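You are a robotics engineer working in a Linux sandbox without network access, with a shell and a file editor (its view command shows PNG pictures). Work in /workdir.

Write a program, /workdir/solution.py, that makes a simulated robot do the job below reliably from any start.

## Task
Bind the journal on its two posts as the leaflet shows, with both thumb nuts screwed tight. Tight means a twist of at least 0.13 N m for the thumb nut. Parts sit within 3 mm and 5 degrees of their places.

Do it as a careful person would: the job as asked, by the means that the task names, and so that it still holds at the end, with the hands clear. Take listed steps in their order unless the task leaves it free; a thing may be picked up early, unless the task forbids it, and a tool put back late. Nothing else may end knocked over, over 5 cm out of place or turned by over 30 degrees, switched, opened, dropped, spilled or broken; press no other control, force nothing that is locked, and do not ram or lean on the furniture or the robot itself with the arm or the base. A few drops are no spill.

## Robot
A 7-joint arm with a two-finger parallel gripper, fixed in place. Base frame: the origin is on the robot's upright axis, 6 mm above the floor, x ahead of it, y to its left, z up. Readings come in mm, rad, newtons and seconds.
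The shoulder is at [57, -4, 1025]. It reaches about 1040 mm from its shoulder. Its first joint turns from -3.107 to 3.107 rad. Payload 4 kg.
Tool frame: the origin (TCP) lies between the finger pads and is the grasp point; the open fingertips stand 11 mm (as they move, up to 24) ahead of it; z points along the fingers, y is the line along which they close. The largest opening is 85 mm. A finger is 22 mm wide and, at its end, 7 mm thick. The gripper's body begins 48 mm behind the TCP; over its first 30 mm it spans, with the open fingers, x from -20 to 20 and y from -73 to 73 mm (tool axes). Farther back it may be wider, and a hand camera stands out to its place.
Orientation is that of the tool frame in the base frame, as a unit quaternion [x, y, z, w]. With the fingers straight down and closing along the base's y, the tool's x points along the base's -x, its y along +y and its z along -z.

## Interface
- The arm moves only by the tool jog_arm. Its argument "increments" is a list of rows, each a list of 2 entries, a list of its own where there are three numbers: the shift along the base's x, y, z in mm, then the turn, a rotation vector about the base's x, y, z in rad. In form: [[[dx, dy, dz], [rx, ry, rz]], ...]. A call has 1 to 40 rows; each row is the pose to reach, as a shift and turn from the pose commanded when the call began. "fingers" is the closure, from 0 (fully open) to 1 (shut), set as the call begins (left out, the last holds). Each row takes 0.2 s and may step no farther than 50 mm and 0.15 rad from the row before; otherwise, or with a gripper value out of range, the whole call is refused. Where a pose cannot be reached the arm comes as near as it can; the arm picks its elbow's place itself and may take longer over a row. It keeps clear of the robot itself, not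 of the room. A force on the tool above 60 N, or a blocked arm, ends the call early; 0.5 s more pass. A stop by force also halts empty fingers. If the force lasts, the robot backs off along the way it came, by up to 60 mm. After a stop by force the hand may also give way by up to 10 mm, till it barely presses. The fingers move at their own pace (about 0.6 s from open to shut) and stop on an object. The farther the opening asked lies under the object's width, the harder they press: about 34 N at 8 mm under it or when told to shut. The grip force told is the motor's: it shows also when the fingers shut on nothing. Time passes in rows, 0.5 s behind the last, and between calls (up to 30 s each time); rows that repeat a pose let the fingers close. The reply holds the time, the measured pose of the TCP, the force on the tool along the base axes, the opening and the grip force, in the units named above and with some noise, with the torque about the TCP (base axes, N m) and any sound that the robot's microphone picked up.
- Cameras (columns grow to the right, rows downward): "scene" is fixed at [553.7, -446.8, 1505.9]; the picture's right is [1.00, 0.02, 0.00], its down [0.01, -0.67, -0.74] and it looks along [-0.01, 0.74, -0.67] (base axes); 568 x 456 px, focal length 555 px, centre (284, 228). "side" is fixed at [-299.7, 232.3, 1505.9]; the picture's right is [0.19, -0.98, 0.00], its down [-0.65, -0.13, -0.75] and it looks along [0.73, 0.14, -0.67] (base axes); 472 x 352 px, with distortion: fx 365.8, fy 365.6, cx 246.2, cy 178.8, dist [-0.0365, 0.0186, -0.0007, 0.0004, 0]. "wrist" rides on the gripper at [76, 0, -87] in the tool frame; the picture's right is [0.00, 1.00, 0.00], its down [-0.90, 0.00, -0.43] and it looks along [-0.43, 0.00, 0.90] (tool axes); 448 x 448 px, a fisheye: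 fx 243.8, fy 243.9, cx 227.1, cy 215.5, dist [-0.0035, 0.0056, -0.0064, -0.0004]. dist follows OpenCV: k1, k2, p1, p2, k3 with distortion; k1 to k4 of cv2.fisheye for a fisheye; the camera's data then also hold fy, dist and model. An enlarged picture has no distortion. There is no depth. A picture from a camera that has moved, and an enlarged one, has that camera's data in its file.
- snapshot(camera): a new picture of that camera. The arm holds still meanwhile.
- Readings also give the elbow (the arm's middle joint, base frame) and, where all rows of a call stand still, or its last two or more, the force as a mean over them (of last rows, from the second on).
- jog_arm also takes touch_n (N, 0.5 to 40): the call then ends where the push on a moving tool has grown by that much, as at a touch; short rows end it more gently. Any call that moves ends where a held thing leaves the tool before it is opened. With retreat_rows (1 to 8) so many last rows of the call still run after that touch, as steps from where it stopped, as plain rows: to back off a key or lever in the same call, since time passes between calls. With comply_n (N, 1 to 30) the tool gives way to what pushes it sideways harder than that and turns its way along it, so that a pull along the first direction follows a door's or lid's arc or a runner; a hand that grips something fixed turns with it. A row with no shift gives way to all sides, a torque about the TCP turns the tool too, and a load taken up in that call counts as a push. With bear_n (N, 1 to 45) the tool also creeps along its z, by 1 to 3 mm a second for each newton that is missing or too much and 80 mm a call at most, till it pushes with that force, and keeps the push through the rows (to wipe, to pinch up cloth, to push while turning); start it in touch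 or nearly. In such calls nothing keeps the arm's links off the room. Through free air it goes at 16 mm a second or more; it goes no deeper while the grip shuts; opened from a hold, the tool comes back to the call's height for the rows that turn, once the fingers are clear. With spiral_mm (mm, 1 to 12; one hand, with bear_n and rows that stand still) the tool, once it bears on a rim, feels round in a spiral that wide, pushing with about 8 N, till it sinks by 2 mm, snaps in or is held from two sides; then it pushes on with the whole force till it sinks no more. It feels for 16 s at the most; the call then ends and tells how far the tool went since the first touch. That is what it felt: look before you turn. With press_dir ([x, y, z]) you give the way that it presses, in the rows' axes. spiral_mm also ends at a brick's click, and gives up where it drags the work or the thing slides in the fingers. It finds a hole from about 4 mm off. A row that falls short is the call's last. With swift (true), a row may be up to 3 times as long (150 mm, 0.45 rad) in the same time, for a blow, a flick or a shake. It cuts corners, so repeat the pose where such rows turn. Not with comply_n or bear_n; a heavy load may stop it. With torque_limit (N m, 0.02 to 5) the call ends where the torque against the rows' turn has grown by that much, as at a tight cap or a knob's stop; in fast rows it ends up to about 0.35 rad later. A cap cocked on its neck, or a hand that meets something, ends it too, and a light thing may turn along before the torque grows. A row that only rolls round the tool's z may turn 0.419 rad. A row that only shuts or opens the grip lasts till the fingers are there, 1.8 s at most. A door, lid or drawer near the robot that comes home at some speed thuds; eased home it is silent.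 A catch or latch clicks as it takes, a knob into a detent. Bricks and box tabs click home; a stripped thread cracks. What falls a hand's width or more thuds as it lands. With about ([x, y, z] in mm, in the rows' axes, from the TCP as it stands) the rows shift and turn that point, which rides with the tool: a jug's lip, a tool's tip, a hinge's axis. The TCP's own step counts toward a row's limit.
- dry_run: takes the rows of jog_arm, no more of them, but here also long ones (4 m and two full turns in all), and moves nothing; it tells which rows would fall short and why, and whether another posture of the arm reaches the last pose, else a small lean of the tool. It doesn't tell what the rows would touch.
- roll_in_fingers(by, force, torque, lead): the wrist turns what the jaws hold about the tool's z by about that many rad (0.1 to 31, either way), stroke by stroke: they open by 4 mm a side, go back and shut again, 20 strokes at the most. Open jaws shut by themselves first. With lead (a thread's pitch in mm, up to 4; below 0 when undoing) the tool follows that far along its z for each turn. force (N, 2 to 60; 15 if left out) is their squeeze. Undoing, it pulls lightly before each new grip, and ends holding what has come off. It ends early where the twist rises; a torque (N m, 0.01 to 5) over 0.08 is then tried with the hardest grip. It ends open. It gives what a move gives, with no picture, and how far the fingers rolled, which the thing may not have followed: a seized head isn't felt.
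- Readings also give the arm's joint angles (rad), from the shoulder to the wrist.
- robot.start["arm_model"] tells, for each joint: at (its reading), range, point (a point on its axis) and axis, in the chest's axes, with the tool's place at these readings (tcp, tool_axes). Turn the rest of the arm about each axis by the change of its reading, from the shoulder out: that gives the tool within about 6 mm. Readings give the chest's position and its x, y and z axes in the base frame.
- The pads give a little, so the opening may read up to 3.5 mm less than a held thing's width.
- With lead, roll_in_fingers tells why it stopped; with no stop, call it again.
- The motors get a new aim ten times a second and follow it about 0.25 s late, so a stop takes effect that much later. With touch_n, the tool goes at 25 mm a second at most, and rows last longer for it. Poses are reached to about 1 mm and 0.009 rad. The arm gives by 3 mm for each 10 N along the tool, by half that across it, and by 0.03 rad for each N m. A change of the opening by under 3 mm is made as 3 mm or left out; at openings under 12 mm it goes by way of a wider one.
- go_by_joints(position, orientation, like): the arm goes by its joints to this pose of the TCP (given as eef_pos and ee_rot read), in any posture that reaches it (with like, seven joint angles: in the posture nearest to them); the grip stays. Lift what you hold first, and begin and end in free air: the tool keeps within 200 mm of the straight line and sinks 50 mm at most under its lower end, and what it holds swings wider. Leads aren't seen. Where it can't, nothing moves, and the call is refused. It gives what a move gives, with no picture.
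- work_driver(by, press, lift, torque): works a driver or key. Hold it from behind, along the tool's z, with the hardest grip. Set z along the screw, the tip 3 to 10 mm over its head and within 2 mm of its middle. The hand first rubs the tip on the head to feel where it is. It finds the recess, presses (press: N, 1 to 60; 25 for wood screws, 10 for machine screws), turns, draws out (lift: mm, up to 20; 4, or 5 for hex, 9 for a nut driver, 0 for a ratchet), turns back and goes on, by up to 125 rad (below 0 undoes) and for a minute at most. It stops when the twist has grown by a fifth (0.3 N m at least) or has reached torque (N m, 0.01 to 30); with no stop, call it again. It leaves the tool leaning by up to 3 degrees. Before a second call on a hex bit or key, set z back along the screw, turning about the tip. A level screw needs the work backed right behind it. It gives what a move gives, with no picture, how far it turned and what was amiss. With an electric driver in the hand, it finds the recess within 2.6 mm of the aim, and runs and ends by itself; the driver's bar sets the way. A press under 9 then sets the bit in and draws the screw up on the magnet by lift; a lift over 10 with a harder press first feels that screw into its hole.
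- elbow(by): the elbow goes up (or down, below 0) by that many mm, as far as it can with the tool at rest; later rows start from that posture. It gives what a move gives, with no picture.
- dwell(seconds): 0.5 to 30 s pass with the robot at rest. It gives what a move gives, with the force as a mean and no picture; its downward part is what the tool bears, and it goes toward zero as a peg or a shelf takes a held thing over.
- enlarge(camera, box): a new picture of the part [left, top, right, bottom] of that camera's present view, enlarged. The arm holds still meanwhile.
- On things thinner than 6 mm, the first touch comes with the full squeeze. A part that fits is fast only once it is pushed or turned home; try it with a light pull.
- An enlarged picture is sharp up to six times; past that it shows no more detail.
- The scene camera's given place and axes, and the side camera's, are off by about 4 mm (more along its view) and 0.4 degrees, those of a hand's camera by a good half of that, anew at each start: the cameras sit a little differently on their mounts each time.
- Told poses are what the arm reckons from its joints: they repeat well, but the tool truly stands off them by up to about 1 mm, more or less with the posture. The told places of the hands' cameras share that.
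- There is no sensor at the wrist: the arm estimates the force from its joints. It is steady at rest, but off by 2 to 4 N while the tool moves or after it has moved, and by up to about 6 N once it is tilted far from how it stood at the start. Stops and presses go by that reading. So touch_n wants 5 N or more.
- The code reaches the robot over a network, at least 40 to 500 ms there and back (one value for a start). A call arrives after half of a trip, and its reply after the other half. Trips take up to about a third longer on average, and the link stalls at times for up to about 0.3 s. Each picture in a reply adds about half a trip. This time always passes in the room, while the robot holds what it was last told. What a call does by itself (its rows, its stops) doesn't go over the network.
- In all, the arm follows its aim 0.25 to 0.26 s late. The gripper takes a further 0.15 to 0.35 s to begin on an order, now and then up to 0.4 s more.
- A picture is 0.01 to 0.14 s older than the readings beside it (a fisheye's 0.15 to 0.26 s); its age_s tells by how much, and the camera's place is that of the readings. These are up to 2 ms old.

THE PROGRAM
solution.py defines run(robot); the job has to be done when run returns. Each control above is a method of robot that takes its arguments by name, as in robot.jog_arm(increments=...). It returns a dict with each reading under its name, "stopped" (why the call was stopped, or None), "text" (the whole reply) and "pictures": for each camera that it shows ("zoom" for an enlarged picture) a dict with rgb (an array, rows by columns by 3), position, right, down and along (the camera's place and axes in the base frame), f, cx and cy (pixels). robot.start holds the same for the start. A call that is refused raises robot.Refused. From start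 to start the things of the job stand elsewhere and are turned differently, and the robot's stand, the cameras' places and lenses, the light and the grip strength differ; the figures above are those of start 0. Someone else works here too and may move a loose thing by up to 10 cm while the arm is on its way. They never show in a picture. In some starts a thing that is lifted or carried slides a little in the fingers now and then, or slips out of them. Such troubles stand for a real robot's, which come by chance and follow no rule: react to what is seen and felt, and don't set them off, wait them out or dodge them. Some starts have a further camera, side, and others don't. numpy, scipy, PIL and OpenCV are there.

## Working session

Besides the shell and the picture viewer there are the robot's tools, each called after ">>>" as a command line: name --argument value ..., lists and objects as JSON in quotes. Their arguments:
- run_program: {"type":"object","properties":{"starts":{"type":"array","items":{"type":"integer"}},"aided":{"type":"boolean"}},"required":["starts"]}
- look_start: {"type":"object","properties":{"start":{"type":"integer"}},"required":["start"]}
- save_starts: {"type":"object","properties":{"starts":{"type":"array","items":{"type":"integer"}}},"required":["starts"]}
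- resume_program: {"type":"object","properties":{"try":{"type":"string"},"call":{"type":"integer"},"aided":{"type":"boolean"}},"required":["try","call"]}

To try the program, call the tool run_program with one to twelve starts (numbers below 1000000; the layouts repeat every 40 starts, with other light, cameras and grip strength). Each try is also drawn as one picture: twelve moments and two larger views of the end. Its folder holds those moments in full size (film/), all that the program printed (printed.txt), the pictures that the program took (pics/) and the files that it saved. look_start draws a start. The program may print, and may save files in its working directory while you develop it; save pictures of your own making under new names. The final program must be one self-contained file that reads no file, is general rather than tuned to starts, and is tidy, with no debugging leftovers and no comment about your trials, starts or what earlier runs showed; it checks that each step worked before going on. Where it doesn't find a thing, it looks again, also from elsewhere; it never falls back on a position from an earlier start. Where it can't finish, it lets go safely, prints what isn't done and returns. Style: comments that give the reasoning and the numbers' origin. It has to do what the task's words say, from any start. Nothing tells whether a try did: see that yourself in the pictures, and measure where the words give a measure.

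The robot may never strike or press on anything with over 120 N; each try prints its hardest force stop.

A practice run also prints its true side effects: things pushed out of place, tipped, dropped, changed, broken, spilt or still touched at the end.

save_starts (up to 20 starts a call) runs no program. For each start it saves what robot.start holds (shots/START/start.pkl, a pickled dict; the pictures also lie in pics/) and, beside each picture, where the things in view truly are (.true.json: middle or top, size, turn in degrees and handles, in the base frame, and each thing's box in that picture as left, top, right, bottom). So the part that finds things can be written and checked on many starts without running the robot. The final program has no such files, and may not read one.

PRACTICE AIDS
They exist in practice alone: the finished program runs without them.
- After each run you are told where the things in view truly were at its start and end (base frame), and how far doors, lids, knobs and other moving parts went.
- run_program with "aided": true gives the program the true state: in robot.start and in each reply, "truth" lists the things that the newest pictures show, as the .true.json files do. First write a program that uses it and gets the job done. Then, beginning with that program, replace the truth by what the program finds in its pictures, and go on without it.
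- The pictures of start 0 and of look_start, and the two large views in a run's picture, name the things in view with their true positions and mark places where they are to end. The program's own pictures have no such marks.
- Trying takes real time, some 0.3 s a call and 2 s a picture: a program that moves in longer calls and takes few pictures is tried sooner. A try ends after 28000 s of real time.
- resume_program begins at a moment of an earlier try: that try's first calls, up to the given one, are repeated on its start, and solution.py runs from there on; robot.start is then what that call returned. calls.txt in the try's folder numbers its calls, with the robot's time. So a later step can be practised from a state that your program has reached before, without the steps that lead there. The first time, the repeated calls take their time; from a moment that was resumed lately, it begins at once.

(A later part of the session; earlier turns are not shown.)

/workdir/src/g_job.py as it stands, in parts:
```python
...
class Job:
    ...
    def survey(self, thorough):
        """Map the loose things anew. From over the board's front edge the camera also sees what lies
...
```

>>> run_program --starts '[0,1,3,4,6,10,11,12,13,16]'

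```text
start 0: the program ran to its end; ended at 1346 s after 711 calls; force stops 0; side effects: none; picture: runs/021_start0/film.png
truly, at the start (base frame, mm): teal journal page middle [853.0, 231.0, 759.0], turned -144.0 degrees; spacer bead middle [419.0, 275.0, 757.0], turned 178.0 degrees; spacer bead middle [417.0, 185.0, 743.0], turned -164.0 degrees; brown journal page middle [157.0, 499.0, 759.0], turned -70.0 degrees; spacer bead middle [483.0, 214.0, 757.0], turned -166.0 degrees; spacer bead middle [654.0, 256.0, 757.0], turned 48.0 degrees; yellow journal page middle [443.0, 510.0, 759.0], turned -39.0 degrees; spacer bead middle [616.0, 131.0, 757.0], turned -8.0 degrees; spacer bead middle [640.0, 169.0, 757.0], turned 19.0 degrees; pink journal page middle [698.0, 87.0, 759.0], turned -44.0 degrees; spacer bead middle [565.0, 429.0, 757.0], turned -34.0 degrees; spacer bead middle [402.0, 226.0, 743.0], turned -41.0 degrees; blue journal page middle [345.0, 595.0, 759.0], turned -40.0 degrees; spacer bead middle [686.0, 193.0, 757.0], turned 94.0 degrees; spacer bead middle [670.0, 352.0, 757.0], turned 139.0 degrees; front cover middle [324.0, 352.0, 758.0], turned -151.0 degrees
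truly, at the end (base frame, mm): teal journal page middle [522.0, 340.0, 762.0], turned -41.0 degrees; spacer bead middle [523.0, 395.0, 763.0], turned 173.0 degrees; spacer bead middle [523.0, 395.0, 815.0], turned -77.0 degrees; brown journal page middle [521.0, 341.0, 775.0], turned -41.0 degrees; spacer bead middle [467.0, 333.0, 776.0], turned -150.0 degrees; spacer bead middle [467.0, 332.0, 789.0], turned 61.0 degrees; yellow journal page middle [521.0, 341.0, 788.0], turned -41.0 degrees; spacer bead middle [523.0, 395.0, 802.0], turned 24.0 degrees; spacer bead middle [523.0, 395.0, 789.0], turned 41.0 degrees; pink journal page middle [522.0, 341.0, 801.0], turned -42.0 degrees; spacer bead middle [467.0, 333.0, 763.0], turned -24.0 degrees; spacer bead middle [467.0, 333.0, 815.0], turned 89.0 degrees; blue journal page middle [521.0, 341.0, 814.0], turned -42.0 degrees; spacer bead middle [467.0, 333.0, 802.0], turned 121.0 degrees; spacer bead middle [523.0, 395.0, 776.0], turned 154.0 degrees; front cover middle [521.0, 341.0, 826.0], turned -42.0 degrees
Part 9: the spacer bead isn't in the fingers as planned.
Part 15: the spacer bead can't be made out in the fingers.
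The journal is bound and both nuts are tight.

start 1: the program ran to its end; ended at 915 s after 495 calls; force stops 0; side effects: none; picture: runs/021_start1/film.png
truly, at the start (base frame, mm): teal journal page middle [771.0, 243.0, 752.0], turned -54.0 degrees; spacer bead middle [315.0, 400.0, 755.0], turned -162.0 degrees; spacer bead middle [219.0, 410.0, 737.0], turned 16.0 degrees; brown journal page middle [102.0, 597.0, 756.0], turned -23.0 degrees; spacer bead middle [460.0, 332.0, 755.0], turned -41.0 degrees; spacer bead middle [453.0, 231.0, 755.0], turned 20.0 degrees; yellow journal page middle [354.0, 629.0, 756.0], turned -42.0 degrees; spacer bead middle [699.0, 404.0, 755.0], turned 107.0 degrees; spacer bead middle [546.0, 325.0, 755.0], turned 127.0 degrees; pink journal page middle [624.0, 150.0, 756.0], turned 136.0 degrees; spacer bead middle [524.0, 409.0, 755.0], turned 136.0 degrees; spacer bead middle [274.0, 390.0, 755.0], turned -38.0 degrees; blue journal page middle [260.0, 719.0, 756.0], turned -43.0 degrees; spacer bead middle [423.0, 307.0, 755.0], turned 103.0 degrees; spacer bead middle [517.0, 366.0, 755.0], turned -134.0 degrees; front cover middle [248.0, 518.0, 756.0], turned -46.0 degrees
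truly, at the end (base frame, mm): teal journal page middle [425.0, 456.0, 759.0], turned -43.0 degrees; spacer bead middle [428.0, 511.0, 799.0], turned 1.0 degrees; brown journal page middle [424.0, 456.0, 772.0], turned -43.0 degrees; spacer bead middle [369.0, 449.0, 773.0], turned -20.0 degrees; spacer bead middle [370.0, 450.0, 812.0], turned 54.0 degrees; yellow journal page middle [425.0, 456.0, 785.0], turned -43.0 degrees; spacer bead middle [428.0, 511.0, 812.0], turned 124.0 degrees; spacer bead middle [370.0, 450.0, 799.0], turned 141.0 degrees; pink journal page middle [425.0, 456.0, 798.0], turned -44.0 degrees; spacer bead middle [369.0, 450.0, 761.0], turned 148.0 degrees; spacer bead middle [427.0, 511.0, 786.0], turned -51.0 degrees; blue journal page middle [424.0, 456.0, 811.0], turned -44.0 degrees; spacer bead middle [370.0, 450.0, 786.0], turned 120.0 degrees; spacer bead middle [427.0, 511.0, 773.0], turned -112.0 degrees; front cover middle [424.0, 456.0, 823.0], turned -44.0 degrees; thumb nut middle [427.0, 511.0, 825.0], turned -127.0 degrees
The journal is bound and both nuts are tight.

start 3: the program ran to its end; ended at 1219 s after 631 calls; force stops 0; side effects: none; picture: runs/021_start3/film.png
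truly, at the start (base frame, mm): teal journal page middle [712.0, 245.0, 757.0], turned -32.0 degrees; spacer bead middle [273.0, 419.0, 755.0], turned 9.0 degrees; spacer bead middle [393.0, 268.0, 755.0], turned -149.0 degrees; brown journal page middle [42.0, 640.0, 757.0], turned 130.0 degrees; spacer bead middle [359.0, 233.0, 737.0], turned -56.0 degrees; spacer bead middle [509.0, 236.0, 755.0], turned 20.0 degrees; yellow journal page middle [329.0, 641.0, 757.0], turned -46.0 degrees; spacer bead middle [577.0, 315.0, 755.0], turned 24.0 degrees; spacer bead middle [250.0, 445.0, 755.0], turned 58.0 degrees; pink journal page middle [577.0, 106.0, 754.0], turned -146.0 degrees; spacer bead middle [481.0, 408.0, 755.0], turned 132.0 degrees; spacer bead middle [644.0, 361.0, 755.0], turned 87.0 degrees; blue journal page middle [242.0, 738.0, 757.0], turned -47.0 degrees; spacer bead middle [475.0, 335.0, 755.0], turned -51.0 degrees; spacer bead middle [534.0, 455.0, 755.0], turned 132.0 degrees; front cover middle [171.0, 516.0, 756.0], turned -133.0 degrees
truly, at the end (base frame, mm): teal journal page middle [387.0, 462.0, 760.0], turned -48.0 degrees; spacer bead middle [395.0, 517.0, 761.0], turned 13.0 degrees; brown journal page middle [387.0, 463.0, 773.0], turned -48.0 degrees; yellow journal page middle [387.0, 463.0, 786.0], turned -49.0 degrees; spacer bead middle [395.0, 517.0, 774.0], turned 45.0 degrees; pink journal page middle [388.0, 463.0, 799.0], turned -49.0 degrees; blue journal page middle [387.0, 463.0, 812.0], turned -49.0 degrees; front cover middle [386.0, 462.0, 824.0], turned -49.0 degrees; thumb nut middle [395.0, 517.0, 826.0], turned -71.0 degrees; thumb nut middle [332.0, 461.0, 826.0], turned -36.0 degrees; back cover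 middle [387.0, 463.0, 791.0], turned -48.0 degrees; journal work board middle [385.0, 463.0, 745.0], turned -48.0 degrees; journal leaflet middle [679.0, 693.0, 865.0], turned -36.0 degrees
Part 5: a move ended early (stopped in row 3: the held thing left the tool; the commanded pose is now the measured one).
Part 14: a move ended early (stopped in row 3: the held thing left the tool; the commanded pose is now the measured one).
The journal is bound and both nuts are tight.

start 4: the program ran to its end; ended at 1039 s after 532 calls; force stops 0; side effects: none; picture: runs/021_start4/film.png
truly, at the start (base frame, mm): teal journal page middle [772.0, 206.0, 759.0], turned 139.0 degrees; spacer bead middle [656.0, 232.0, 757.0], turned 30.0 degrees; spacer bead middle [534.0, 128.0, 757.0], turned 115.0 degrees; brown journal page middle [226.0, 524.0, 759.0], turned 58.0 degrees; spacer bead middle [369.0, 286.0, 739.0], turned 159.0 degrees; spacer bead middle [546.0, 92.0, 739.0], turned 110.0 degrees; yellow journal page middle [444.0, 571.0, 759.0], turned -46.0 degrees; spacer bead middle [489.0, 206.0, 757.0], turned 20.0 degrees; spacer bead middle [595.0, 179.0, 757.0], turned 16.0 degrees; pink journal page middle [694.0, 40.0, 757.0], turned -29.0 degrees; spacer bead middle [607.0, 319.0, 757.0], turned -44.0 degrees; spacer bead middle [516.0, 249.0, 757.0], turned 175.0 degrees; blue journal page middle [357.0, 667.0, 759.0], turned -47.0 degrees; spacer bead middle [438.0, 289.0, 757.0], turned -124.0 degrees; spacer bead middle [651.0, 387.0, 757.0], turned 132.0 degrees; front cover middle [346.0, 432.0, 758.0], turned 119.0 degrees
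truly, at the end (base frame, mm): teal journal page middle [504.0, 393.0, 762.0], turned -47.0 degrees; spacer bead middle [449.0, 391.0, 802.0], turned 64.0 degrees; brown journal page middle [504.0, 394.0, 775.0], turned -47.0 degrees; spacer bead middle [449.0, 391.0, 789.0], turned 157.0 degrees; yellow journal page middle [503.0, 394.0, 788.0], turned -47.0 degrees; spacer bead middle [510.0, 449.0, 789.0], turned 37.0 degrees; pink journal page middle [504.0, 394.0, 801.0], turned -47.0 degrees; spacer bead middle [510.0, 448.0, 763.0], turned -29.0 degrees; blue journal page middle [504.0, 394.0, 814.0], turned -47.0 degrees; spacer bead middle [449.0, 391.0, 763.0], turned -118.0 degrees; spacer bead middle [511.0, 448.0, 776.0], turned 146.0 degrees; front cover middle [504.0, 394.0, 826.0], turned -47.0 degrees; thumb nut middle [510.0, 448.0, 828.0], turned -148.0 degrees; thumb nut middle [449.0, 391.0, 828.0], turned 179.0 degrees; back cover middle [504.0, 393.0, 793.0], turned -47.0 degrees; journal work board middle [502.0, 394.0, 747.0], turned -48.0 degrees
Part 18: a move ended early (stopped in row 3: the held thing left the tool; the commanded pose is now the measured one).
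The journal is bound and both nuts are tight.

start 6: the program ran to its end; ended at 1257 s after 594 calls; force stops 0; side effects: none; picture: runs/021_start6/film.png
truly, at the start (base frame, mm): teal journal page middle [706.0, 230.0, 757.0], turned 4.0 degrees; spacer bead middle [375.0, 149.0, 755.0], turned 119.0 degrees; spacer bead middle [327.0, 248.0, 755.0], turned 49.0 degrees; brown journal page middle [29.0, 598.0, 755.0], turned 60.0 degrees; spacer bead middle [289.0, 302.0, 755.0], turned -19.0 degrees; spacer bead middle [481.0, 291.0, 755.0], turned -124.0 degrees; yellow journal page middle [292.0, 557.0, 757.0], turned -42.0 degrees; spacer bead middle [357.0, 190.0, 755.0], turned 111.0 degrees; spacer bead middle [665.0, 369.0, 737.0], turned -174.0 degrees; pink journal page middle [558.0, 126.0, 757.0], turned -142.0 degrees; spacer bead middle [460.0, 335.0, 755.0], turned 136.0 degrees; spacer bead middle [514.0, 246.0, 755.0], turned -175.0 degrees; blue journal page middle [198.0, 647.0, 757.0], turned -43.0 degrees; spacer bead middle [453.0, 249.0, 755.0], turned 119.0 degrees; spacer bead middle [509.0, 386.0, 755.0], turned 136.0 degrees; front cover middle [168.0, 443.0, 756.0], turned 144.0 degrees
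truly, at the end (base frame, mm): teal journal page middle [360.0, 384.0, 760.0], turned -45.0 degrees; spacer bead middle [306.0, 381.0, 813.0], turned 146.0 degrees; spacer bead middle [306.0, 380.0, 774.0], turned 62.0 degrees; brown journal page middle [360.0, 385.0, 773.0], turned -45.0 degrees; spacer bead middle [306.0, 380.0, 761.0], turned -18.0 degrees; spacer bead middle [305.0, 380.0, 787.0], turned -95.0 degrees; yellow journal page middle [360.0, 384.0, 786.0], turned -46.0 degrees; spacer bead middle [305.0, 381.0, 800.0], turned 141.0 degrees; spacer bead middle [366.0, 439.0, 813.0], turned -161.0 degrees; pink journal page middle [360.0, 385.0, 799.0], turned -45.0 degrees; spacer bead middle [365.0, 439.0, 761.0], turned 146.0 degrees; spacer bead middle [366.0, 439.0, 800.0], turned -125.0 degrees; blue journal page middle [361.0, 385.0, 812.0], turned -45.0 degrees; spacer bead middle [365.0, 439.0, 787.0], turned 135.0 degrees; spacer bead middle [365.0, 439.0, 774.0], turned 129.0 degrees; front cover middle [360.0, 384.0, 824.0], turned -46.0 degrees
Part 10: a move ended early (stopped in row 3: the held thing left the tool; the commanded pose is now the measured one).
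Part 12: a move ended early (stopped in row 6: the held thing left the tool; the commanded pose is now the measured one).
Part 13: a move ended early (stopped in row 3: the held thing left the tool; the commanded pose is now the measured one).
The journal is bound and both nuts are tight.

start 10: the program ran to its end; ended at 1000 s after 576 calls; force stops 0; side effects: none; picture: runs/021_start10/film.png
truly, at the start (base frame, mm): teal journal page middle [850.0, 138.0, 768.0], turned -40.0 degrees; spacer bead middle [527.0, 144.0, 766.0], turned 99.0 degrees; spacer bead middle [789.0, 196.0, 766.0], turned 61.0 degrees; brown journal page middle [237.0, 436.0, 768.0], turned -138.0 degrees; spacer bead middle [469.0, 157.0, 748.0], turned 128.0 degrees; spacer bead middle [606.0, 154.0, 766.0], turned 151.0 degrees; yellow journal page middle [501.0, 476.0, 768.0], turned -44.0 degrees; spacer bead middle [496.0, 120.0, 748.0], turned 103.0 degrees; spacer bead middle [683.0, 129.0, 766.0], turned 134.0 degrees; pink journal page middle [707.0, 8.0, 768.0], turned 99.0 degrees; spacer bead middle [663.0, 250.0, 766.0], turned 134.0 degrees; spacer bead middle [698.0, 214.0, 766.0], turned 134.0 degrees; blue journal page middle [411.0, 569.0, 768.0], turned -45.0 degrees; spacer bead middle [718.0, 155.0, 766.0], turned -131.0 degrees; spacer bead middle [714.0, 298.0, 766.0], turned 134.0 degrees; front cover middle [421.0, 351.0, 767.0], turned -142.0 degrees
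truly, at the end (base frame, mm): teal journal page middle [565.0, 300.0, 771.0], turned -47.0 degrees; spacer bead middle [510.0, 298.0, 798.0], turned 105.0 degrees; spacer bead middle [572.0, 356.0, 824.0], turned 87.0 degrees; brown journal page middle [565.0, 301.0, 784.0], turned -47.0 degrees; spacer bead middle [572.0, 355.0, 798.0], turned 142.0 degrees; spacer bead middle [510.0, 299.0, 785.0], turned 164.0 degrees; yellow journal page middle [565.0, 301.0, 797.0], turned -47.0 degrees; spacer bead middle [510.0, 298.0, 811.0], turned 117.0 degrees; spacer bead middle [572.0, 356.0, 811.0], turned 167.0 degrees; pink journal page middle [565.0, 301.0, 810.0], turned -47.0 degrees; spacer bead middle [510.0, 299.0, 772.0], turned 156.0 degrees; spacer bead middle [572.0, 355.0, 785.0], turned 151.0 degrees; blue journal page middle [565.0, 301.0, 822.0], turned -48.0 degrees; spacer bead middle [510.0, 299.0, 824.0], turned -121.0 degrees; spacer bead middle [572.0, 355.0, 772.0], turned 149.0 degrees; front cover middle [565.0, 301.0, 835.0], turned -48.0 degrees
The journal is bound and both nuts are tight.

start 11: the program ran to its end; ended at 1110 s after 620 calls; force stops 0; side effects: none; picture: runs/021_start11/film.png
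truly, at the start (base frame, mm): teal journal page middle [789.0, 88.0, 756.0], turned -21.0 degrees; spacer bead middle [450.0, 47.0, 740.0], turned 140.0 degrees; spacer bead middle [644.0, 119.0, 755.0], turned 140.0 degrees; brown journal page middle [136.0, 478.0, 756.0], turned 109.0 degrees; spacer bead middle [540.0, 164.0, 755.0], turned -126.0 degrees; spacer bead middle [321.0, 220.0, 755.0], turned 40.0 degrees; yellow journal page middle [405.0, 470.0, 756.0], turned -46.0 degrees; spacer bead middle [754.0, 232.0, 737.0], turned -96.0 degrees; spacer bead middle [524.0, 115.0, 755.0], turned 152.0 degrees; pink journal page middle [643.0, -17.0, 756.0], turned 120.0 degrees; spacer bead middle [557.0, 237.0, 755.0], turned 132.0 degrees; spacer bead middle [718.0, 201.0, 755.0], turned 80.0 degrees; blue journal page middle [318.0, 567.0, 756.0], turned -47.0 degrees; spacer bead middle [486.0, 9.0, 740.0], turned 129.0 degrees; spacer bead middle [609.0, 283.0, 755.0], turned 132.0 degrees; front cover middle [273.0, 322.0, 756.0], turned -114.0 degrees
truly, at the end (base frame, mm): teal journal page middle [461.0, 291.0, 759.0], turned -50.0 degrees; spacer bead middle [406.0, 292.0, 812.0], turned -143.0 degrees; spacer bead middle [470.0, 346.0, 787.0], turned 166.0 degrees; brown journal page middle [460.0, 291.0, 772.0], turned -50.0 degrees; spacer bead middle [406.0, 291.0, 774.0], turned -115.0 degrees; spacer bead middle [470.0, 345.0, 774.0], turned 38.0 degrees; yellow journal page middle [460.0, 292.0, 785.0], turned -50.0 degrees; spacer bead middle [470.0, 345.0, 800.0], turned -85.0 degrees; spacer bead middle [405.0, 292.0, 787.0], turned -179.0 degrees; pink journal page middle [461.0, 292.0, 798.0], turned -50.0 degrees; spacer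 bead middle [405.0, 292.0, 761.0], turned 141.0 degrees; spacer bead middle [406.0, 292.0, 800.0], turned 92.0 degrees; blue journal page middle [461.0, 292.0, 811.0], turned -50.0 degrees; spacer bead middle [470.0, 346.0, 761.0], turned 138.0 degrees; front cover middle [460.0, 291.0, 823.0], turned -50.0 degrees; thumb nut middle [470.0, 346.0, 825.0], turned 159.0 degrees
Part 11: the spacer bead isn't in the fingers as planned.
The journal is bound and both nuts are tight.

start 12: the program ran to its end; ended at 1208 s after 612 calls; force stops 0; side effects: none; picture: runs/021_start12/film.png
truly, at the start (base frame, mm): teal journal page middle [821.0, 222.0, 753.0], turned -113.0 degrees; spacer bead middle [700.0, 317.0, 754.0], turned 152.0 degrees; spacer bead middle [532.0, 341.0, 754.0], turned 130.0 degrees; brown journal page middle [145.0, 665.0, 753.0], turned 29.0 degrees; spacer bead middle [574.0, 193.0, 754.0], turned -88.0 degrees; spacer bead middle [611.0, 216.0, 754.0], turned 175.0 degrees; yellow journal page middle [411.0, 609.0, 756.0], turned -44.0 degrees; spacer bead middle [585.0, 313.0, 754.0], turned -16.0 degrees; spacer bead middle [435.0, 304.0, 754.0], turned -177.0 degrees; pink journal page middle [680.0, 97.0, 754.0], turned -42.0 degrees; spacer bead middle [570.0, 381.0, 754.0], turned 134.0 degrees; spacer bead middle [520.0, 174.0, 754.0], turned 62.0 degrees; blue journal page middle [321.0, 703.0, 756.0], turned -45.0 degrees; spacer bead middle [761.0, 374.0, 736.0], turned -141.0 degrees; spacer bead middle [620.0, 429.0, 754.0], turned 134.0 degrees; front cover middle [321.0, 378.0, 755.0], turned -130.0 degrees
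truly, at the end (base frame, mm): teal journal page middle [470.0, 432.0, 759.0], turned -47.0 degrees; spacer bead middle [476.0, 487.0, 786.0], turned 167.0 degrees; spacer bead middle [415.0, 430.0, 760.0], turned 145.0 degrees; brown journal page middle [470.0, 433.0, 772.0], turned -47.0 degrees; spacer bead middle [476.0, 487.0, 799.0], turned -65.0 degrees; spacer bead middle [415.0, 430.0, 799.0], turned -155.0 degrees; yellow journal page middle [470.0, 432.0, 785.0], turned -47.0 degrees; spacer bead middle [415.0, 430.0, 786.0], turned -3.0 degrees; spacer bead middle [415.0, 430.0, 773.0], turned -160.0 degrees; pink journal page middle [470.0, 433.0, 797.0], turned -47.0 degrees; spacer bead middle [477.0, 487.0, 760.0], turned 152.0 degrees; spacer bead middle [415.0, 430.0, 812.0], turned 95.0 degrees; blue journal page middle [469.0, 432.0, 810.0], turned -47.0 degrees; spacer bead middle [477.0, 487.0, 812.0], turned -137.0 degrees; spacer bead middle [476.0, 487.0, 773.0], turned 148.0 degrees; front cover middle [470.0, 432.0, 823.0], turned -48.0 degrees
Part 16: a move ended early (out of reach).
Part 17: the nut doesn't sit square on the post.
The journal is bound and both nuts are tight.

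start 13: the program ran to its end; ended at 515 s after 449 calls; force stops 0; side effects: none; picture: runs/021_start13/film.png
truly, at the start (base frame, mm): teal journal page middle [741.0, 219.0, 756.0], turned -158.0 degrees; spacer bead middle [337.0, 220.0, 757.0], turned 19.0 degrees; spacer bead middle [261.0, 256.0, 757.0], turned 71.0 degrees; brown journal page middle [23.0, 557.0, 758.0], turned -114.0 degrees; spacer bead middle [549.0, 230.0, 757.0], turned 133.0 degrees; spacer bead middle [527.0, 271.0, 757.0], turned -157.0 degrees; yellow journal page middle [280.0, 544.0, 758.0], turned -37.0 degrees; spacer bead middle [219.0, 322.0, 757.0], turned 165.0 degrees; spacer bead middle [386.0, 144.0, 742.0], turned 141.0 degrees; pink journal page middle [633.0, 85.0, 756.0], turned 71.0 degrees; spacer bead middle [466.0, 337.0, 757.0], turned 141.0 degrees; spacer bead middle [315.0, 253.0, 757.0], turned 59.0 degrees; blue journal page middle [180.0, 627.0, 758.0], turned -38.0 degrees; spacer bead middle [445.0, 222.0, 757.0], turned 50.0 degrees; spacer bead middle [510.0, 392.0, 757.0], turned 141.0 degrees; front cover middle [182.0, 425.0, 758.0], turned -41.0 degrees
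truly, at the end (base frame, mm): teal journal page middle [363.0, 378.0, 761.0], turned -40.0 degrees; spacer bead middle [363.0, 432.0, 788.0], turned 34.0 degrees; spacer bead middle [309.0, 368.0, 788.0], turned 70.0 degrees; brown journal page middle [363.0, 378.0, 774.0], turned -39.0 degrees; spacer bead middle [309.0, 368.0, 814.0], turned 164.0 degrees; spacer bead middle [363.0, 432.0, 801.0], turned -124.0 degrees; yellow journal page middle [364.0, 378.0, 787.0], turned -40.0 degrees; spacer bead middle [363.0, 433.0, 775.0], turned 172.0 degrees; spacer bead middle [386.0, 144.0, 742.0], turned 141.0 degrees; pink journal page middle [363.0, 378.0, 800.0], turned -40.0 degrees; spacer bead middle [309.0, 368.0, 763.0], turned 160.0 degrees; spacer bead middle [363.0, 433.0, 763.0], turned 67.0 degrees; blue journal page middle [363.0, 378.0, 813.0], turned -40.0 degrees; spacer bead middle [309.0, 369.0, 801.0], turned 83.0 degrees; spacer bead middle [309.0, 368.0, 775.0], turned 146.0 degrees; front cover middle [182.0, 425.0, 758.0], turned -41.0 degrees
Part 4: a move ended early (stopped in row 3: the held thing left the tool; the commanded pose is now the measured one).
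Stopped, as no spacer bead was found that can be gripped. Not done: spacer bead, front cover, thumb nut, thumb nut.

start 16: the program ran to its end; ended at 1338 s after 662 calls; force stops 0; side effects: none; picture: runs/021_start16/film.png
truly, at the start (base frame, mm): teal journal page middle [757.0, 84.0, 758.0], turned 136.0 degrees; spacer bead middle [546.0, 187.0, 759.0], turned -165.0 degrees; spacer bead middle [511.0, 109.0, 759.0], turned 87.0 degrees; brown journal page middle [138.0, 466.0, 760.0], turned 50.0 degrees; spacer bead middle [447.0, 136.0, 759.0], turned -20.0 degrees; spacer bead middle [307.0, 205.0, 759.0], turned 107.0 degrees; yellow journal page middle [366.0, 483.0, 760.0], turned -47.0 degrees; spacer bead middle [407.0, 94.0, 759.0], turned -156.0 degrees; spacer bead middle [459.0, 31.0, 759.0], turned 140.0 degrees; pink journal page middle [586.0, 22.0, 760.0], turned -132.0 degrees; spacer bead middle [510.0, 204.0, 759.0], turned 144.0 degrees; spacer bead middle [375.0, 194.0, 759.0], turned 46.0 degrees; blue journal page middle [281.0, 581.0, 760.0], turned -48.0 degrees; spacer bead middle [360.0, 131.0, 759.0], turned 159.0 degrees; spacer bead middle [538.0, 238.0, 759.0], turned -112.0 degrees; front cover middle [250.0, 382.0, 760.0], turned -51.0 degrees
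truly, at the end (base frame, mm): teal journal page middle [420.0, 303.0, 763.0], turned -50.0 degrees; spacer bead middle [366.0, 303.0, 791.0], turned -126.0 degrees; spacer bead middle [366.0, 303.0, 817.0], turned 115.0 degrees; brown journal page middle [420.0, 303.0, 776.0], turned -50.0 degrees; spacer bead middle [430.0, 357.0, 778.0], turned 22.0 degrees; spacer bead middle [366.0, 303.0, 778.0], turned 104.0 degrees; yellow journal page middle [421.0, 303.0, 789.0], turned -50.0 degrees; spacer bead middle [430.0, 357.0, 804.0], turned -140.0 degrees; spacer bead middle [430.0, 357.0, 817.0], turned -174.0 degrees; pink journal page middle [420.0, 303.0, 802.0], turned -50.0 degrees; spacer bead middle [430.0, 357.0, 765.0], turned 145.0 degrees; spacer bead middle [365.0, 304.0, 765.0], turned 58.0 degrees; blue journal page middle [421.0, 303.0, 815.0], turned -50.0 degrees; spacer bead middle [429.0, 357.0, 791.0], turned 171.0 degrees; spacer bead middle [366.0, 303.0, 804.0], turned -88.0 degrees; front cover middle [419.0, 303.0, 827.0], turned -51.0 degrees
Part 1: a move ended early (stopped in row 7: the held thing left the tool; the commanded pose is now the measured one).
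Part 5: the spacer bead isn't in the fingers as planned.
Part 12: a move ended early (stopped in row 5: the held thing left the tool; the commanded pose is now the measured one).
Part 16: a move ended early (stopped in row 4: the held thing left the tool; the commanded pose is now the measured one).
Part 18: a move ended early (stopped in row 6: the held thing left the tool; the commanded pose is now the measured one).
The journal is bound and both nuts are tight.
```

```bash
cd /workdir; tail -qn1 runs/021_*/trace.txt | tr '\n' ' '; echo; grep -E '^(!!|find_rings|take_stock|plan_grasp.*None|look_closely.*(NOT|-9\.1))' runs/021_start13/trace.txt | cut -c1-220; tail -12 runs/021_start13/trace.txt | cut -c1-400
```

```text
wall 4383 s wall 4039 s wall 4832 s wall 4264 s wall 5300 s wall 888 s wall 4504 s wall 4844 s wall 4590 s wall 4372 s 
find_rings[c42 v30 7.0s] hints bead [ 166.1 -164.5   -9.1] y88 t90.0 e16
find_rings[c67 v53 10.6s] hints 
look_closely[c71 v54 0.3s] spacer bead [ 168.  -163.6   -9.1] y90 t89.9 e45 sup0.15 
take_stock[c71 v54 22.2s] 10 beads 2 nuts 6 pages
!! Part 4: a move ended early (stopped in row 3: the held thing left the tool; the commanded pose is now the measured one).
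plan_grasp[c409 v196 0.2s] None
find_rings[c425 v210 8.2s] hints 
find_rings[c444 v227 10.1s] hints nut [ 166.  -164.1   -7.3] y88 t90.0 e15
look_closely[c447 v228 0.5s] spacer bead [ 168.6 -163.8   -9.1] y90 t89.8 e47 sup0.71 
take_stock[c447 v228 19.9s] 1 beads 2 nuts 6 pages
plan_grasp[c447 v228 0.2s] None
!! Stopped, as no spacer bead was found that can be gripped. Not done: spacer bead, front cover, thumb nut, thumb nut.
measure_load[c405 v195 0.0s] [ 0.52 -1.14 20.  ] sk1.4 sup0.77 part [-36.1 -41.1  71.9] y30 t0.2 F[ 2.1  1.9 -0.4]
find_on_posts[c409 v196 0.0s] [-36.4 -40.8  63. ] y-0 t0.6 sup0.84
add[c409 v196 1.3s] ==== 14 spacer bead done at 469 s, wall 831
plan_grasp[c409 v196 0.2s] None
find_rings[c425 v210 8.2s] hints 
find_rings[c444 v227 10.1s] hints nut [ 166.  -164.1   -7.3] y88 t90.0 e15
look_closely[c447 v228 0.5s] spacer bead [ 168.6 -163.8   -9.1] y90 t89.8 e47 sup0.71 
survey[c447 v228 19.9s] False 1 beads 2 nuts: front [-169.3  -79.5    3.1] y-2 t1.2 e0; nut [217.4 -57.8   5. ] y0 t0.1 e45; nut [122.3 -71.8   5. ] y0 t0.1 e56; bead [ 168.6 -163.8   -9.1] y90 t89.8 e47
take_stock[c447 v228 19.9s] 1 beads 2 nuts 6 pages
plan_grasp[c447 v228 0.2s] None
!! Stopped, as no spacer bead was found that can be gripped. Not done: spacer bead, front cover, thumb nut, thumb nut.
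wall 888 s
```

```bash
cd /workdir && sed -n '/==== 15/,$p' runs/021_start12/trace.txt | cut -c1-330
```

```text
add[c453 v210 2.2s] ==== 15 spacer bead done at 605 s, wall 1087
plan_grasp[c453 v210 0.1s] [ -61.  -159.2   31.9] y96 t0.8 held [11.5  -0.04 25.38] sk0.0 direct True
look_closely[c456 v211 0.1s] front cover [ -64.  -146.9    3.4] y-84 t0.2 e0 sup0.94 
plan_grasp[c456 v211 0.1s] [ -62.8 -158.4   28.8] y96 t0.2 held [11.49  0.   25.37] sk0.0 direct True
measure_load[c461 v212 0.0s] [11.24  0.19 25.22] sk0.2 sup1.00 part [ -64.3 -147.1   33.5] y-84 t0.3 F[-0.6 -0.2 -2. ]
pick[c461 v212 0.5s] open 28.1 q[-0.21  1.82 -0.29]
find_tips[c465 v214 0.1s] True [-36.95 -40.55 -36.85  43.8 ] sup0.85 
measure_load[c466 v215 0.0s] [11.19 -0.29 24.74] sk0.0 sup0.92 part [26.7  1.9 95.3] y0 t0.2 F[-0.6 -0.2 -1.7]
measure_load[c468 v216 0.0s] [11.52  0.22 24.49] sk0.1 sup0.91 part [-1.3  1.9 88.1] y-0 t0.2 F[ 0.3 -1.5 -2.3]
measure_load[c470 v217 0.0s] [11.67 -0.16 24.36] sk0.4 sup0.83 part [-2.   1.1 76.8] y0 t0.3 F[-0.7 -1.7 -0.9]
measure_load[c472 v218 0.0s] [11.96 -0.15 24.68] sk1.1 sup0.88 part [-1.   1.6 72.6] y0 t1.9 F[-0.8 -1.9  2.7]
find_tips[c474 v220 0.1s] True [-37.32 -40.33 -36.98  44.16] sup0.90 off [  0.35  -0.65  -9.14  -0.37  -0.63 -10.86]
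measure_load[c476 v221 0.0s] [11.69 -0.05 24.73] sk1.8 sup0.83 part [-1.8  2.3 70.5] y-0 t0.2 F[-1.  -2.8  3.1]
!! Part 16: a move ended early (out of reach).
find_on_posts[c482 v222 0.1s] [-1.7  2.6 70.3] y-0 t0.1 sup0.81
add[c482 v222 1.1s] ==== 16 front cover done at 644 s, wall 1247
plan_grasp[c482 v222 0.1s] [218.5  28.8  25.8] y30 t0.1 held [ 0.   -0.   20.79] sk0.0 direct True
look_closely[c485 v223 0.1s] thumb nut [217.6  28.6   5. ] y-0 t0.2 e60 sup0.81 
plan_grasp[c485 v223 0.2s] [217.5  28.6  25.8] y30 t0.2 held [-0.01 -0.   20.79] sk0.0 direct True
measure_load[c490 v224 0.0s] [ 0.45 -0.12 20.54] sk0.8 sup0.97 part [218.2  29.1  35.3] y-0 t0.9 F[ 0.  -1.9 -2.4]
pick[c490 v224 0.6s] open 20.7 q[ 0.01  0.93 -0.74]
find_tips[c492 v225 0.0s] True [-37.28 -39.51] sup1.00 
measure_load[c493 v226 0.0s] [ 0.8   0.11 20.65] sk0.9 sup0.98 part [ -71.3 -104.8   97.1] y30 t0.6 F[ 1.8 -0.1 -0.6]
measure_load[c495 v227 0.0s] [ 0.4   0.25 20.4 ] sk1.0 sup0.96 part [-37.  -39.   88.9] y30 t0.4 F[-0.1 -2.1 -2. ]
  call 496 jog_arm {'touch_n': 6} eef_pos: [417.5, 432.9, 853.8] | contact_force: [0.5, -1.2, -1.4] | moment: [-0.09, 0.17, 0.07] | opening: 20.7 | stopped in row 8: TOUCH
measure_load[c497 v228 0.0s] [ 0.22  0.21 20.19] sk0.7 sup0.95 part [-37.4 -39.6  84.8] y30 t1.5 F[ 0.5 -1.2 -1.4]
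!! Part 17: the nut doesn't sit square on the post.
measure_load[c500 v229 0.0s] [ 0.23  0.1  20.5 ] sk0.3 sup0.96 part [-37.5 -39.3 110.5] y30 t1.1 F[ 0.3 -0.3 -1.4]
plan_spot[c500 v229 0.2s] [-105.2 -105.    26.1] y31 t0.0
set_down[c504 v229 0.3s] [-104.7 -105.     5. ] y0 t0.0
find_on_posts[c507 v230 0.0s] None sup0.23
find_on_posts[c510 v231 0.0s] None sup0.27
find_rings[c524 v244 8.6s] hints nut [  93.5 -165.    -7.3] y-92 t90.0 e18
find_rings[c535 v254 5.2s] hints nut [  99.9 -165.8   -7.3] y90 t89.9 e28; bead [  91.8 -165.9   -9.1] y-93 t90.0 e14
look_closely[c539 v255 0.4s] thumb nut [  99.8 -165.1   -7.3] y90 t89.9 e51 sup0.27 
survey[c539 v255 14.8s] False 0 beads 2 nuts: nut [-104.7 -104.4    5. ] y0 t0.1 e54; nut [  99.8 -165.1   -7.3] y90 t89.9 e51
take_stock[c539 v255 14.8s] 0 beads 2 nuts 6 pages
plan_grasp[c539 v255 0.2s] [-104.6 -104.4   25.8] y-15 t0.1 held [ 0.   -0.   20.79] sk0.0 direct True
look_closely[c542 v256 0.1s] thumb nut [-104.8 -104.5    5. ] y0 t0.1 e61 sup0.27 
plan_grasp[c542 v256 0.2s] [-104.8 -104.5   25.8] y-15 t0.1 held [-0.01 -0.   20.78] sk0.0 direct True
measure_load[c547 v257 0.0s] [-0.12 -0.17 20.6 ] sk0.4 sup0.95 part [-104.8 -104.5   35.1] y0 t0.4 F[-1.6 -0.9 -1.8]
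pick[c547 v257 0.6s] open 21.5 q[-0.23  1.59 -2.27]
find_tips[c549 v258 0.0s] True [-37.07 -39.96] sup0.94 
measure_load[c550 v259 0.0s] [-0.06  0.2  20.42] sk0.2 sup0.97 part [-101.8   -6.    97.3] y-15 t0.4 F[ 0.8 -2.6 -0.5]
measure_load[c552 v260 0.0s] [ 0.29 -0.01 20.55] sk0.3 sup0.98 part [-37.3 -40.   90.4] y-15 t0.2 F[-1.4 -0.1 -1.3]
  call 553 jog_arm {'touch_n': 6} eef_pos: [417.2, 432.1, 849.5] | contact_force: [0.0, -2.1, 0.4] | moment: [0.0, 0.16, 0.17] | opening: 21.5 | stopped in row 8: TOUCH
measure_load[c554 v261 0.0s] [-0.41  0.02 20.48] sk0.7 sup0.97 part [-37.7 -39.9  80.3] y-15 t0.8 F[ 0.  -2.1  0.4]
  call 555 roll_in_fingers {'by': 3, 'lead': 0.8, 'torque': 0.2} eef_pos: [416.7, 431.6, 849.9] | contact_force: [-0.1, -1.1, 1.8] | mean force: [-0.08, -1.27, 1.73] | moment: [-0.07, 0.09, -0.02] | opening: 33.3 | fingers rolled: 3.002 | strokes: 2
find_on_posts[c556 v262 0.0s] [-37.5 -39.9  80.2] y-0 t0.4 sup0.97
  call 558 roll_in_fingers {'by': 31, 'lead': 0.8, 'torque': 0.2} eef_pos: [415.2, 430.5, 848.5] | contact_force: [-1.7, -1.5, -0.6] | mean force: [-1.62, -1.54, -0.62] | moment: [-0.07, -0.19, -0.1] | opening: 31.8 | fingers rolled: 15.882 | strokes: 6
find_on_posts[c559 v263 0.0s] [-37.7 -41.5  78.4] y-0 t0.3 sup0.92
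  call 561 roll_in_fingers {'by': 31, 'lead': 0.8, 'torque': 0.2} eef_pos: [414.6, 430.0, 847.1] | contact_force: [0.1, -2.8, -0.3] | mean force: [0.22, -2.52, -0.36] | moment: [0.14, 0.03, 0.08] | opening: 31.8 | fingers rolled: 15.708 | strokes: 6
find_on_posts[c562 v264 0.0s] [-37.  -43.   76.4] y0 t0.4 sup0.91
  call 564 roll_in_fingers {'by': 31, 'lead': 0.8, 'torque': 0.2} eef_pos: [414.9, 430.0, 846.1] | contact_force: [-0.5, -1.3, -0.6] | mean force: [-0.53, -1.33, -0.57] | moment: [-0.14, 0.02, -0.01] | opening: 31.8 | fingers rolled: 3.927 | strokes: 4 | stopped: the twist at the wrist rose to the torque asked for
find_on_posts[c565 v265 0.0s] [-37.4 -43.1  75.9] y0 t0.3 sup0.92
add[c566 v265 18.3s] ==== 17 thumb nut done at 951 s, wall 3088
plan_grasp[c566 v265 0.2s] [  99.8 -173.1   11. ] y90 t0.0 held [ 8.    0.   18.21] sk89.9 direct False
look_closely[c569 v267 2.4s] thumb nut [  99.8 -165.1   -7.3] y90 t89.9 e51 sup0.92 NOT THERE
look_closely[c573 v268 0.3s] thumb nut [ 100.  -164.8   -7.3] y90 t89.9 e51 sup0.92 
plan_grasp[c573 v268 0.2s] [ 100.  -172.8   11. ] y90 t0.0 held [ 8.    0.   18.21] sk89.9 direct False
measure_load[c579 v269 0.0s] [ 6.36 -0.09 18.69] sk88.7 sup0.99 part [ 100.3 -166.1   22.8] y90 t88.8 F[ 0.5  0.1 -0.7]
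pick[c579 v269 3.2s] open 21.5 q[-0.63  1.88 -0.44]
plan_spot[c579 v269 0.2s] [128.8 -99.8  28.2] y31 t50.0
set_down[c584 v269 0.3s] [ 120.  -105.5    5. ] y0 t0.0
plan_grasp[c584 v269 0.1s] [ 120.  -105.5   25.8] y30 t0.0 held [-0.   -0.   20.77] sk0.0 direct True
look_closely[c586 v270 0.1s] thumb nut [ 125.3 -102.     5. ] y0 t0.2 e59 sup0.99 
plan_grasp[c586 v270 0.1s] [ 125.2 -102.    25.8] y15 t0.2 held [-0.01  0.   20.78] sk0.0 direct True
measure_load[c591 v271 0.0s] [-0.38 -0.21 20.35] sk0.4 sup1.00 part [ 125.  -102.2   35.4] y0 t0.7 F[-1.4 -1.4 -1.5]
pick[c591 v271 0.5s] open 20.7 q[-0.32  1.62 -1.37]
find_tips[c593 v272 0.0s] True [-36.73  41.39] sup1.00 
measure_load[c594 v273 0.0s] [-0.03  0.25 20.29] sk0.5 sup1.00 part [-99.4   7.2  96.6] y15 t0.4 F[ 0.8  0.9 -1.5]
measure_load[c596 v274 0.0s] [-0.36  0.19 20.4 ] sk0.6 sup1.00 part [-36.   41.7  90.3] y15 t0.2 F[-1.2 -0.2 -0.4]
measure_load[c598 v275 0.0s] [-0.01 -0.16 20.35] sk1.2 sup0.96 part [-37.1  41.9  80.4] y15 t0.7 F[-2.  -2.2  4.5]
  call 599 roll_in_fingers {'by': 3, 'lead': 0.8, 'torque': 0.2} eef_pos: [477.7, 487.8, 848.8] | contact_force: [0.0, 0.7, -0.8] | mean force: [0.09, 0.75, -0.77] | moment: [-0.25, 0.18, 0.01] | opening: 31.4 | fingers rolled: 3.002 | strokes: 3
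find_on_posts[c600 v276 0.0s] [-37.2  42.5  79.8] y0 t0.6 sup0.96
  call 602 roll_in_fingers {'by': 31, 'lead': 0.8, 'torque': 0.2} eef_pos: [475.5, 487.1, 847.6] | contact_force: [-1.1, 0.7, -1.1] | mean force: [-1.1, 0.67, -1.13] | moment: [-0.27, -0.08, 0.14] | opening: 33.3 | fingers rolled: 16.581 | strokes: 6
find_on_posts[c603 v277 0.0s] [-37.1  40.8  78.5] y-0 t0.4 sup0.96
  call 605 roll_in_fingers {'by': 31, 'lead': 0.8, 'torque': 0.2} eef_pos: [476.5, 487.3, 847.2] | contact_force: [-1.1, -0.2, -0.6] | mean force: [-1.05, -0.18, -0.62] | moment: [-0.19, -0.1, 0.12] | opening: 31.8 | fingers rolled: 15.708 | strokes: 6
find_on_posts[c606 v278 0.0s] [-36.4  41.1  76.6] y-0 t0.5 sup0.96
  call 608 roll_in_fingers {'by': 31, 'lead': 0.8, 'torque': 0.2} eef_pos: [476.7, 487.2, 845.9] | contact_force: [-0.2, -1.6, -1.0] | mean force: [-0.19, -1.65, -1.01] | moment: [0.0, 0.07, 0.07] | opening: 31.8 | fingers rolled: 3.124 | strokes: 3 | stopped: the twist at the wrist rose to the torque asked for
find_on_posts[c609 v279 0.0s] [-36.1  41.2  75.9] y-0 t0.5 sup0.97
add[c610 v279 5.6s] ==== 18 thumb nut done at 1205 s, wall 5299
!! The journal is bound and both nuts are tight.
wall 5300 s
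```

```bash
cd /workdir && sed -n '474,482p' runs/021_start12/calls.txt | cut -c1-300; for s in 0 11 16; do echo == $s; grep -B4 -A1 -E "^!! Part.*(as planned|made out)" runs/021_start$s/trace.txt | cut -c1-250; done
```

```text
474 630.3 s enlarge
475 632.6 s jog_arm
476 632.8 s enlarge
477 635.5 s jog_arm
478 636.8 s jog_arm
479 638.0 s jog_arm
480 641.8 s jog_arm
481 643.9 s jog_arm
482 644.1 s enlarge
== 0
add[c295 v149 1.2s] ==== 8 spacer bead done at 403 s, wall 514
plan_grasp[c295 v149 0.1s] [202.1 -51.6  25.9] y75 t0.0 held [ 0.    0.   20.89] sk0.0 direct True
look_closely[c297 v150 0.1s] spacer bead [202.3 -51.7   5. ] y-0 t0.1 e62 sup0.84 
plan_grasp[c297 v150 0.1s] [202.3 -51.7  25.9] y60 t0.1 held [ 0.01 -0.   20.9 ] sk0.0 direct True
!! Part 9: the spacer bead isn't in the fingers as planned.
find_on_posts[c307 v151 0.0s] None sup0.40
--
look_closely[c528 v264 0.3s] spacer bead [  23.7 -186.1   -9.1] y-33 t89.8 e54 sup0.87 
plan_grasp[c528 v264 0.3s] [  23.6 -186.     9.4] y57 t0.2 held [-0.   -0.   18.49] sk90.0 direct False
look_closely[c531 v265 0.3s] spacer bead [  23.7 -185.8   -9.1] y-33 t90.0 e27 sup0.87 
plan_grasp[c531 v265 0.3s] [  23.7 -185.7    9.3] y57 t0.0 held [ 0.    0.   18.49] sk90.0 direct False
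!! Part 15: the spacer bead can't be made out in the fingers.
plan_spot[c539 v267 0.2s] [ 104.6 -105.2   28. ] y-4 t0.0
== 11
add[c318 v157 0.9s] ==== 10 pink page done at 390 s, wall 514
plan_grasp[c318 v157 0.1s] [239.9 131.8  25.9] y90 t0.2 held [-0.01 -0.   20.91] sk0.0 direct True
look_closely[c321 v158 0.1s] spacer bead [238.6 131.9   5. ] y-0 t0.1 e63 sup0.35 
plan_grasp[c321 v158 0.1s] [238.6 131.9  25.9] y75 t0.1 held [ 0.  -0.  20.9] sk0.0 direct True
!! Part 11: the spacer bead isn't in the fingers as planned.
find_on_posts[c331 v159 0.0s] None sup0.45
== 16
add[c182 v98 0.8s] ==== 4 brown page done at 276 s, wall 292
plan_grasp[c182 v98 0.1s] [126.6  46.6  25.9] y165 t0.1 held [-0.   -0.01 20.91] sk0.0 direct True
look_closely[c185 v99 0.1s] spacer bead [127.1  47.1   5. ] y-0 t0.2 e61 sup0.36 
plan_grasp[c185 v99 0.1s] [127.1  47.1  25.9] y165 t0.2 held [ 0.01 -0.   20.89] sk0.0 direct True
!! Part 5: the spacer bead isn't in the fingers as planned.
find_on_posts[c194 v100 0.0s] None sup0.25
```

```bash
cd /workdir && for s in 0 1 3 4 6 10 11 16; do echo == $s $(grep -E "roll_in_fingers" runs/021_start$s/trace.txt | sed -E 's/.*fingers rolled: ([-0-9.]+).*strokes: [0-9]+( \| stopped: the (twist))?.*/\1\3/' | tr '\n' ' '); grep -B1 -E "==== 1[78]" runs/021_start$s/trace.txt | grep find_on | cut -c1-100; done; grep -h -o -E "sound[^|]*" runs/021_*/trace.txt | sort | uniq -c; grep -c "^survey.*True" runs/021_*/trace.txt
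```

```text
== 0 3.002 17.104 15.708 2.513twist 3.002 16.232 15.708 3.368twist
find_on_posts[c669 v330 0.0s] [-36.7 -42.2  75.9] y0 t0.6 sup0.95
find_on_posts[c708 v342 0.0s] [-35.4  41.4  75. ] y-0 t0.3 sup0.96
== 1 3.002 14.137 15.708 5.166twist 3.002 16.406 15.708 3.368twist
find_on_posts[c464 v214 0.0s] [-37.1 -41.7  75.1] y-0 t0.5 sup0.96
find_on_posts[c492 v225 0.0s] [-35.2  41.7  75.7] y0 t0.6 sup1.00
== 3 3.002 13.963 15.708 5.62twist 3.002 16.406 15.708 3.194twist
find_on_posts[c601 v303 0.0s] [-36.6 -40.9  74.8] y-0 t0.4 sup0.95
find_on_posts[c627 v313 0.0s] [-34.3  43.2  75.6] y-0 t0.4 sup0.95
== 4 3.002 14.137 15.708 5.166twist 3.002 16.232 15.708 3.351twist
find_on_posts[c445 v198 0.0s] [-36.9 -43.4  75.4] y-0 t0.3 sup0.97
find_on_posts[c529 v237 0.0s] [-34.4  43.   76. ] y0 t0.4 sup1.00
== 6 3.002 16.755 15.708 2.513twist 3.002 16.755 15.708 2.496twist
find_on_posts[c563 v267 0.0s] [-36.5 -41.   75.8] y-0 t0.3 sup0.92
find_on_posts[c591 v278 0.0s] [-35.1  43.8  75.7] y-0 t0.3 sup0.97
== 10 3.002 14.137 15.708 5.411twist 3.002 16.581 15.533 2.513twist
find_on_posts[c528 v249 0.0s] [-36.8 -41.9  75.7] y-0 t0.5 sup0.95
find_on_posts[c573 v264 0.0s] [-35.2  43.   76.1] y0 t0.6 sup0.99
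== 11 3.002 14.137 15.708 5.166twist 3.002 13.614 15.708 5.62twist
find_on_posts[c579 v277 0.0s] [-37.  -41.5  75.3] y-0 t0.4 sup0.95
find_on_posts[c617 v289 0.0s] [-33.7  42.8  76. ] y-0 t0.3 sup0.95
== 16 3.002 15.882 15.708 3.944twist 3.002 14.137 15.708 5.62twist
find_on_posts[c595 v286 0.0s] [-35.  -43.4  75.7] y0 t0.2 sup0.89
find_on_posts[c659 v316 0.0s] [-34.7  42.7  75. ] y-0 t0.5 sup0.97
runs/021_start0/trace.txt:0
runs/021_start1/trace.txt:0
runs/021_start10/trace.txt:0
runs/021_start11/trace.txt:0
runs/021_start12/trace.txt:0
runs/021_start13/trace.txt:0
runs/021_start16/trace.txt:0
runs/021_start3/trace.txt:0
runs/021_start4/trace.txt:0
runs/021_start6/trace.txt:0
```

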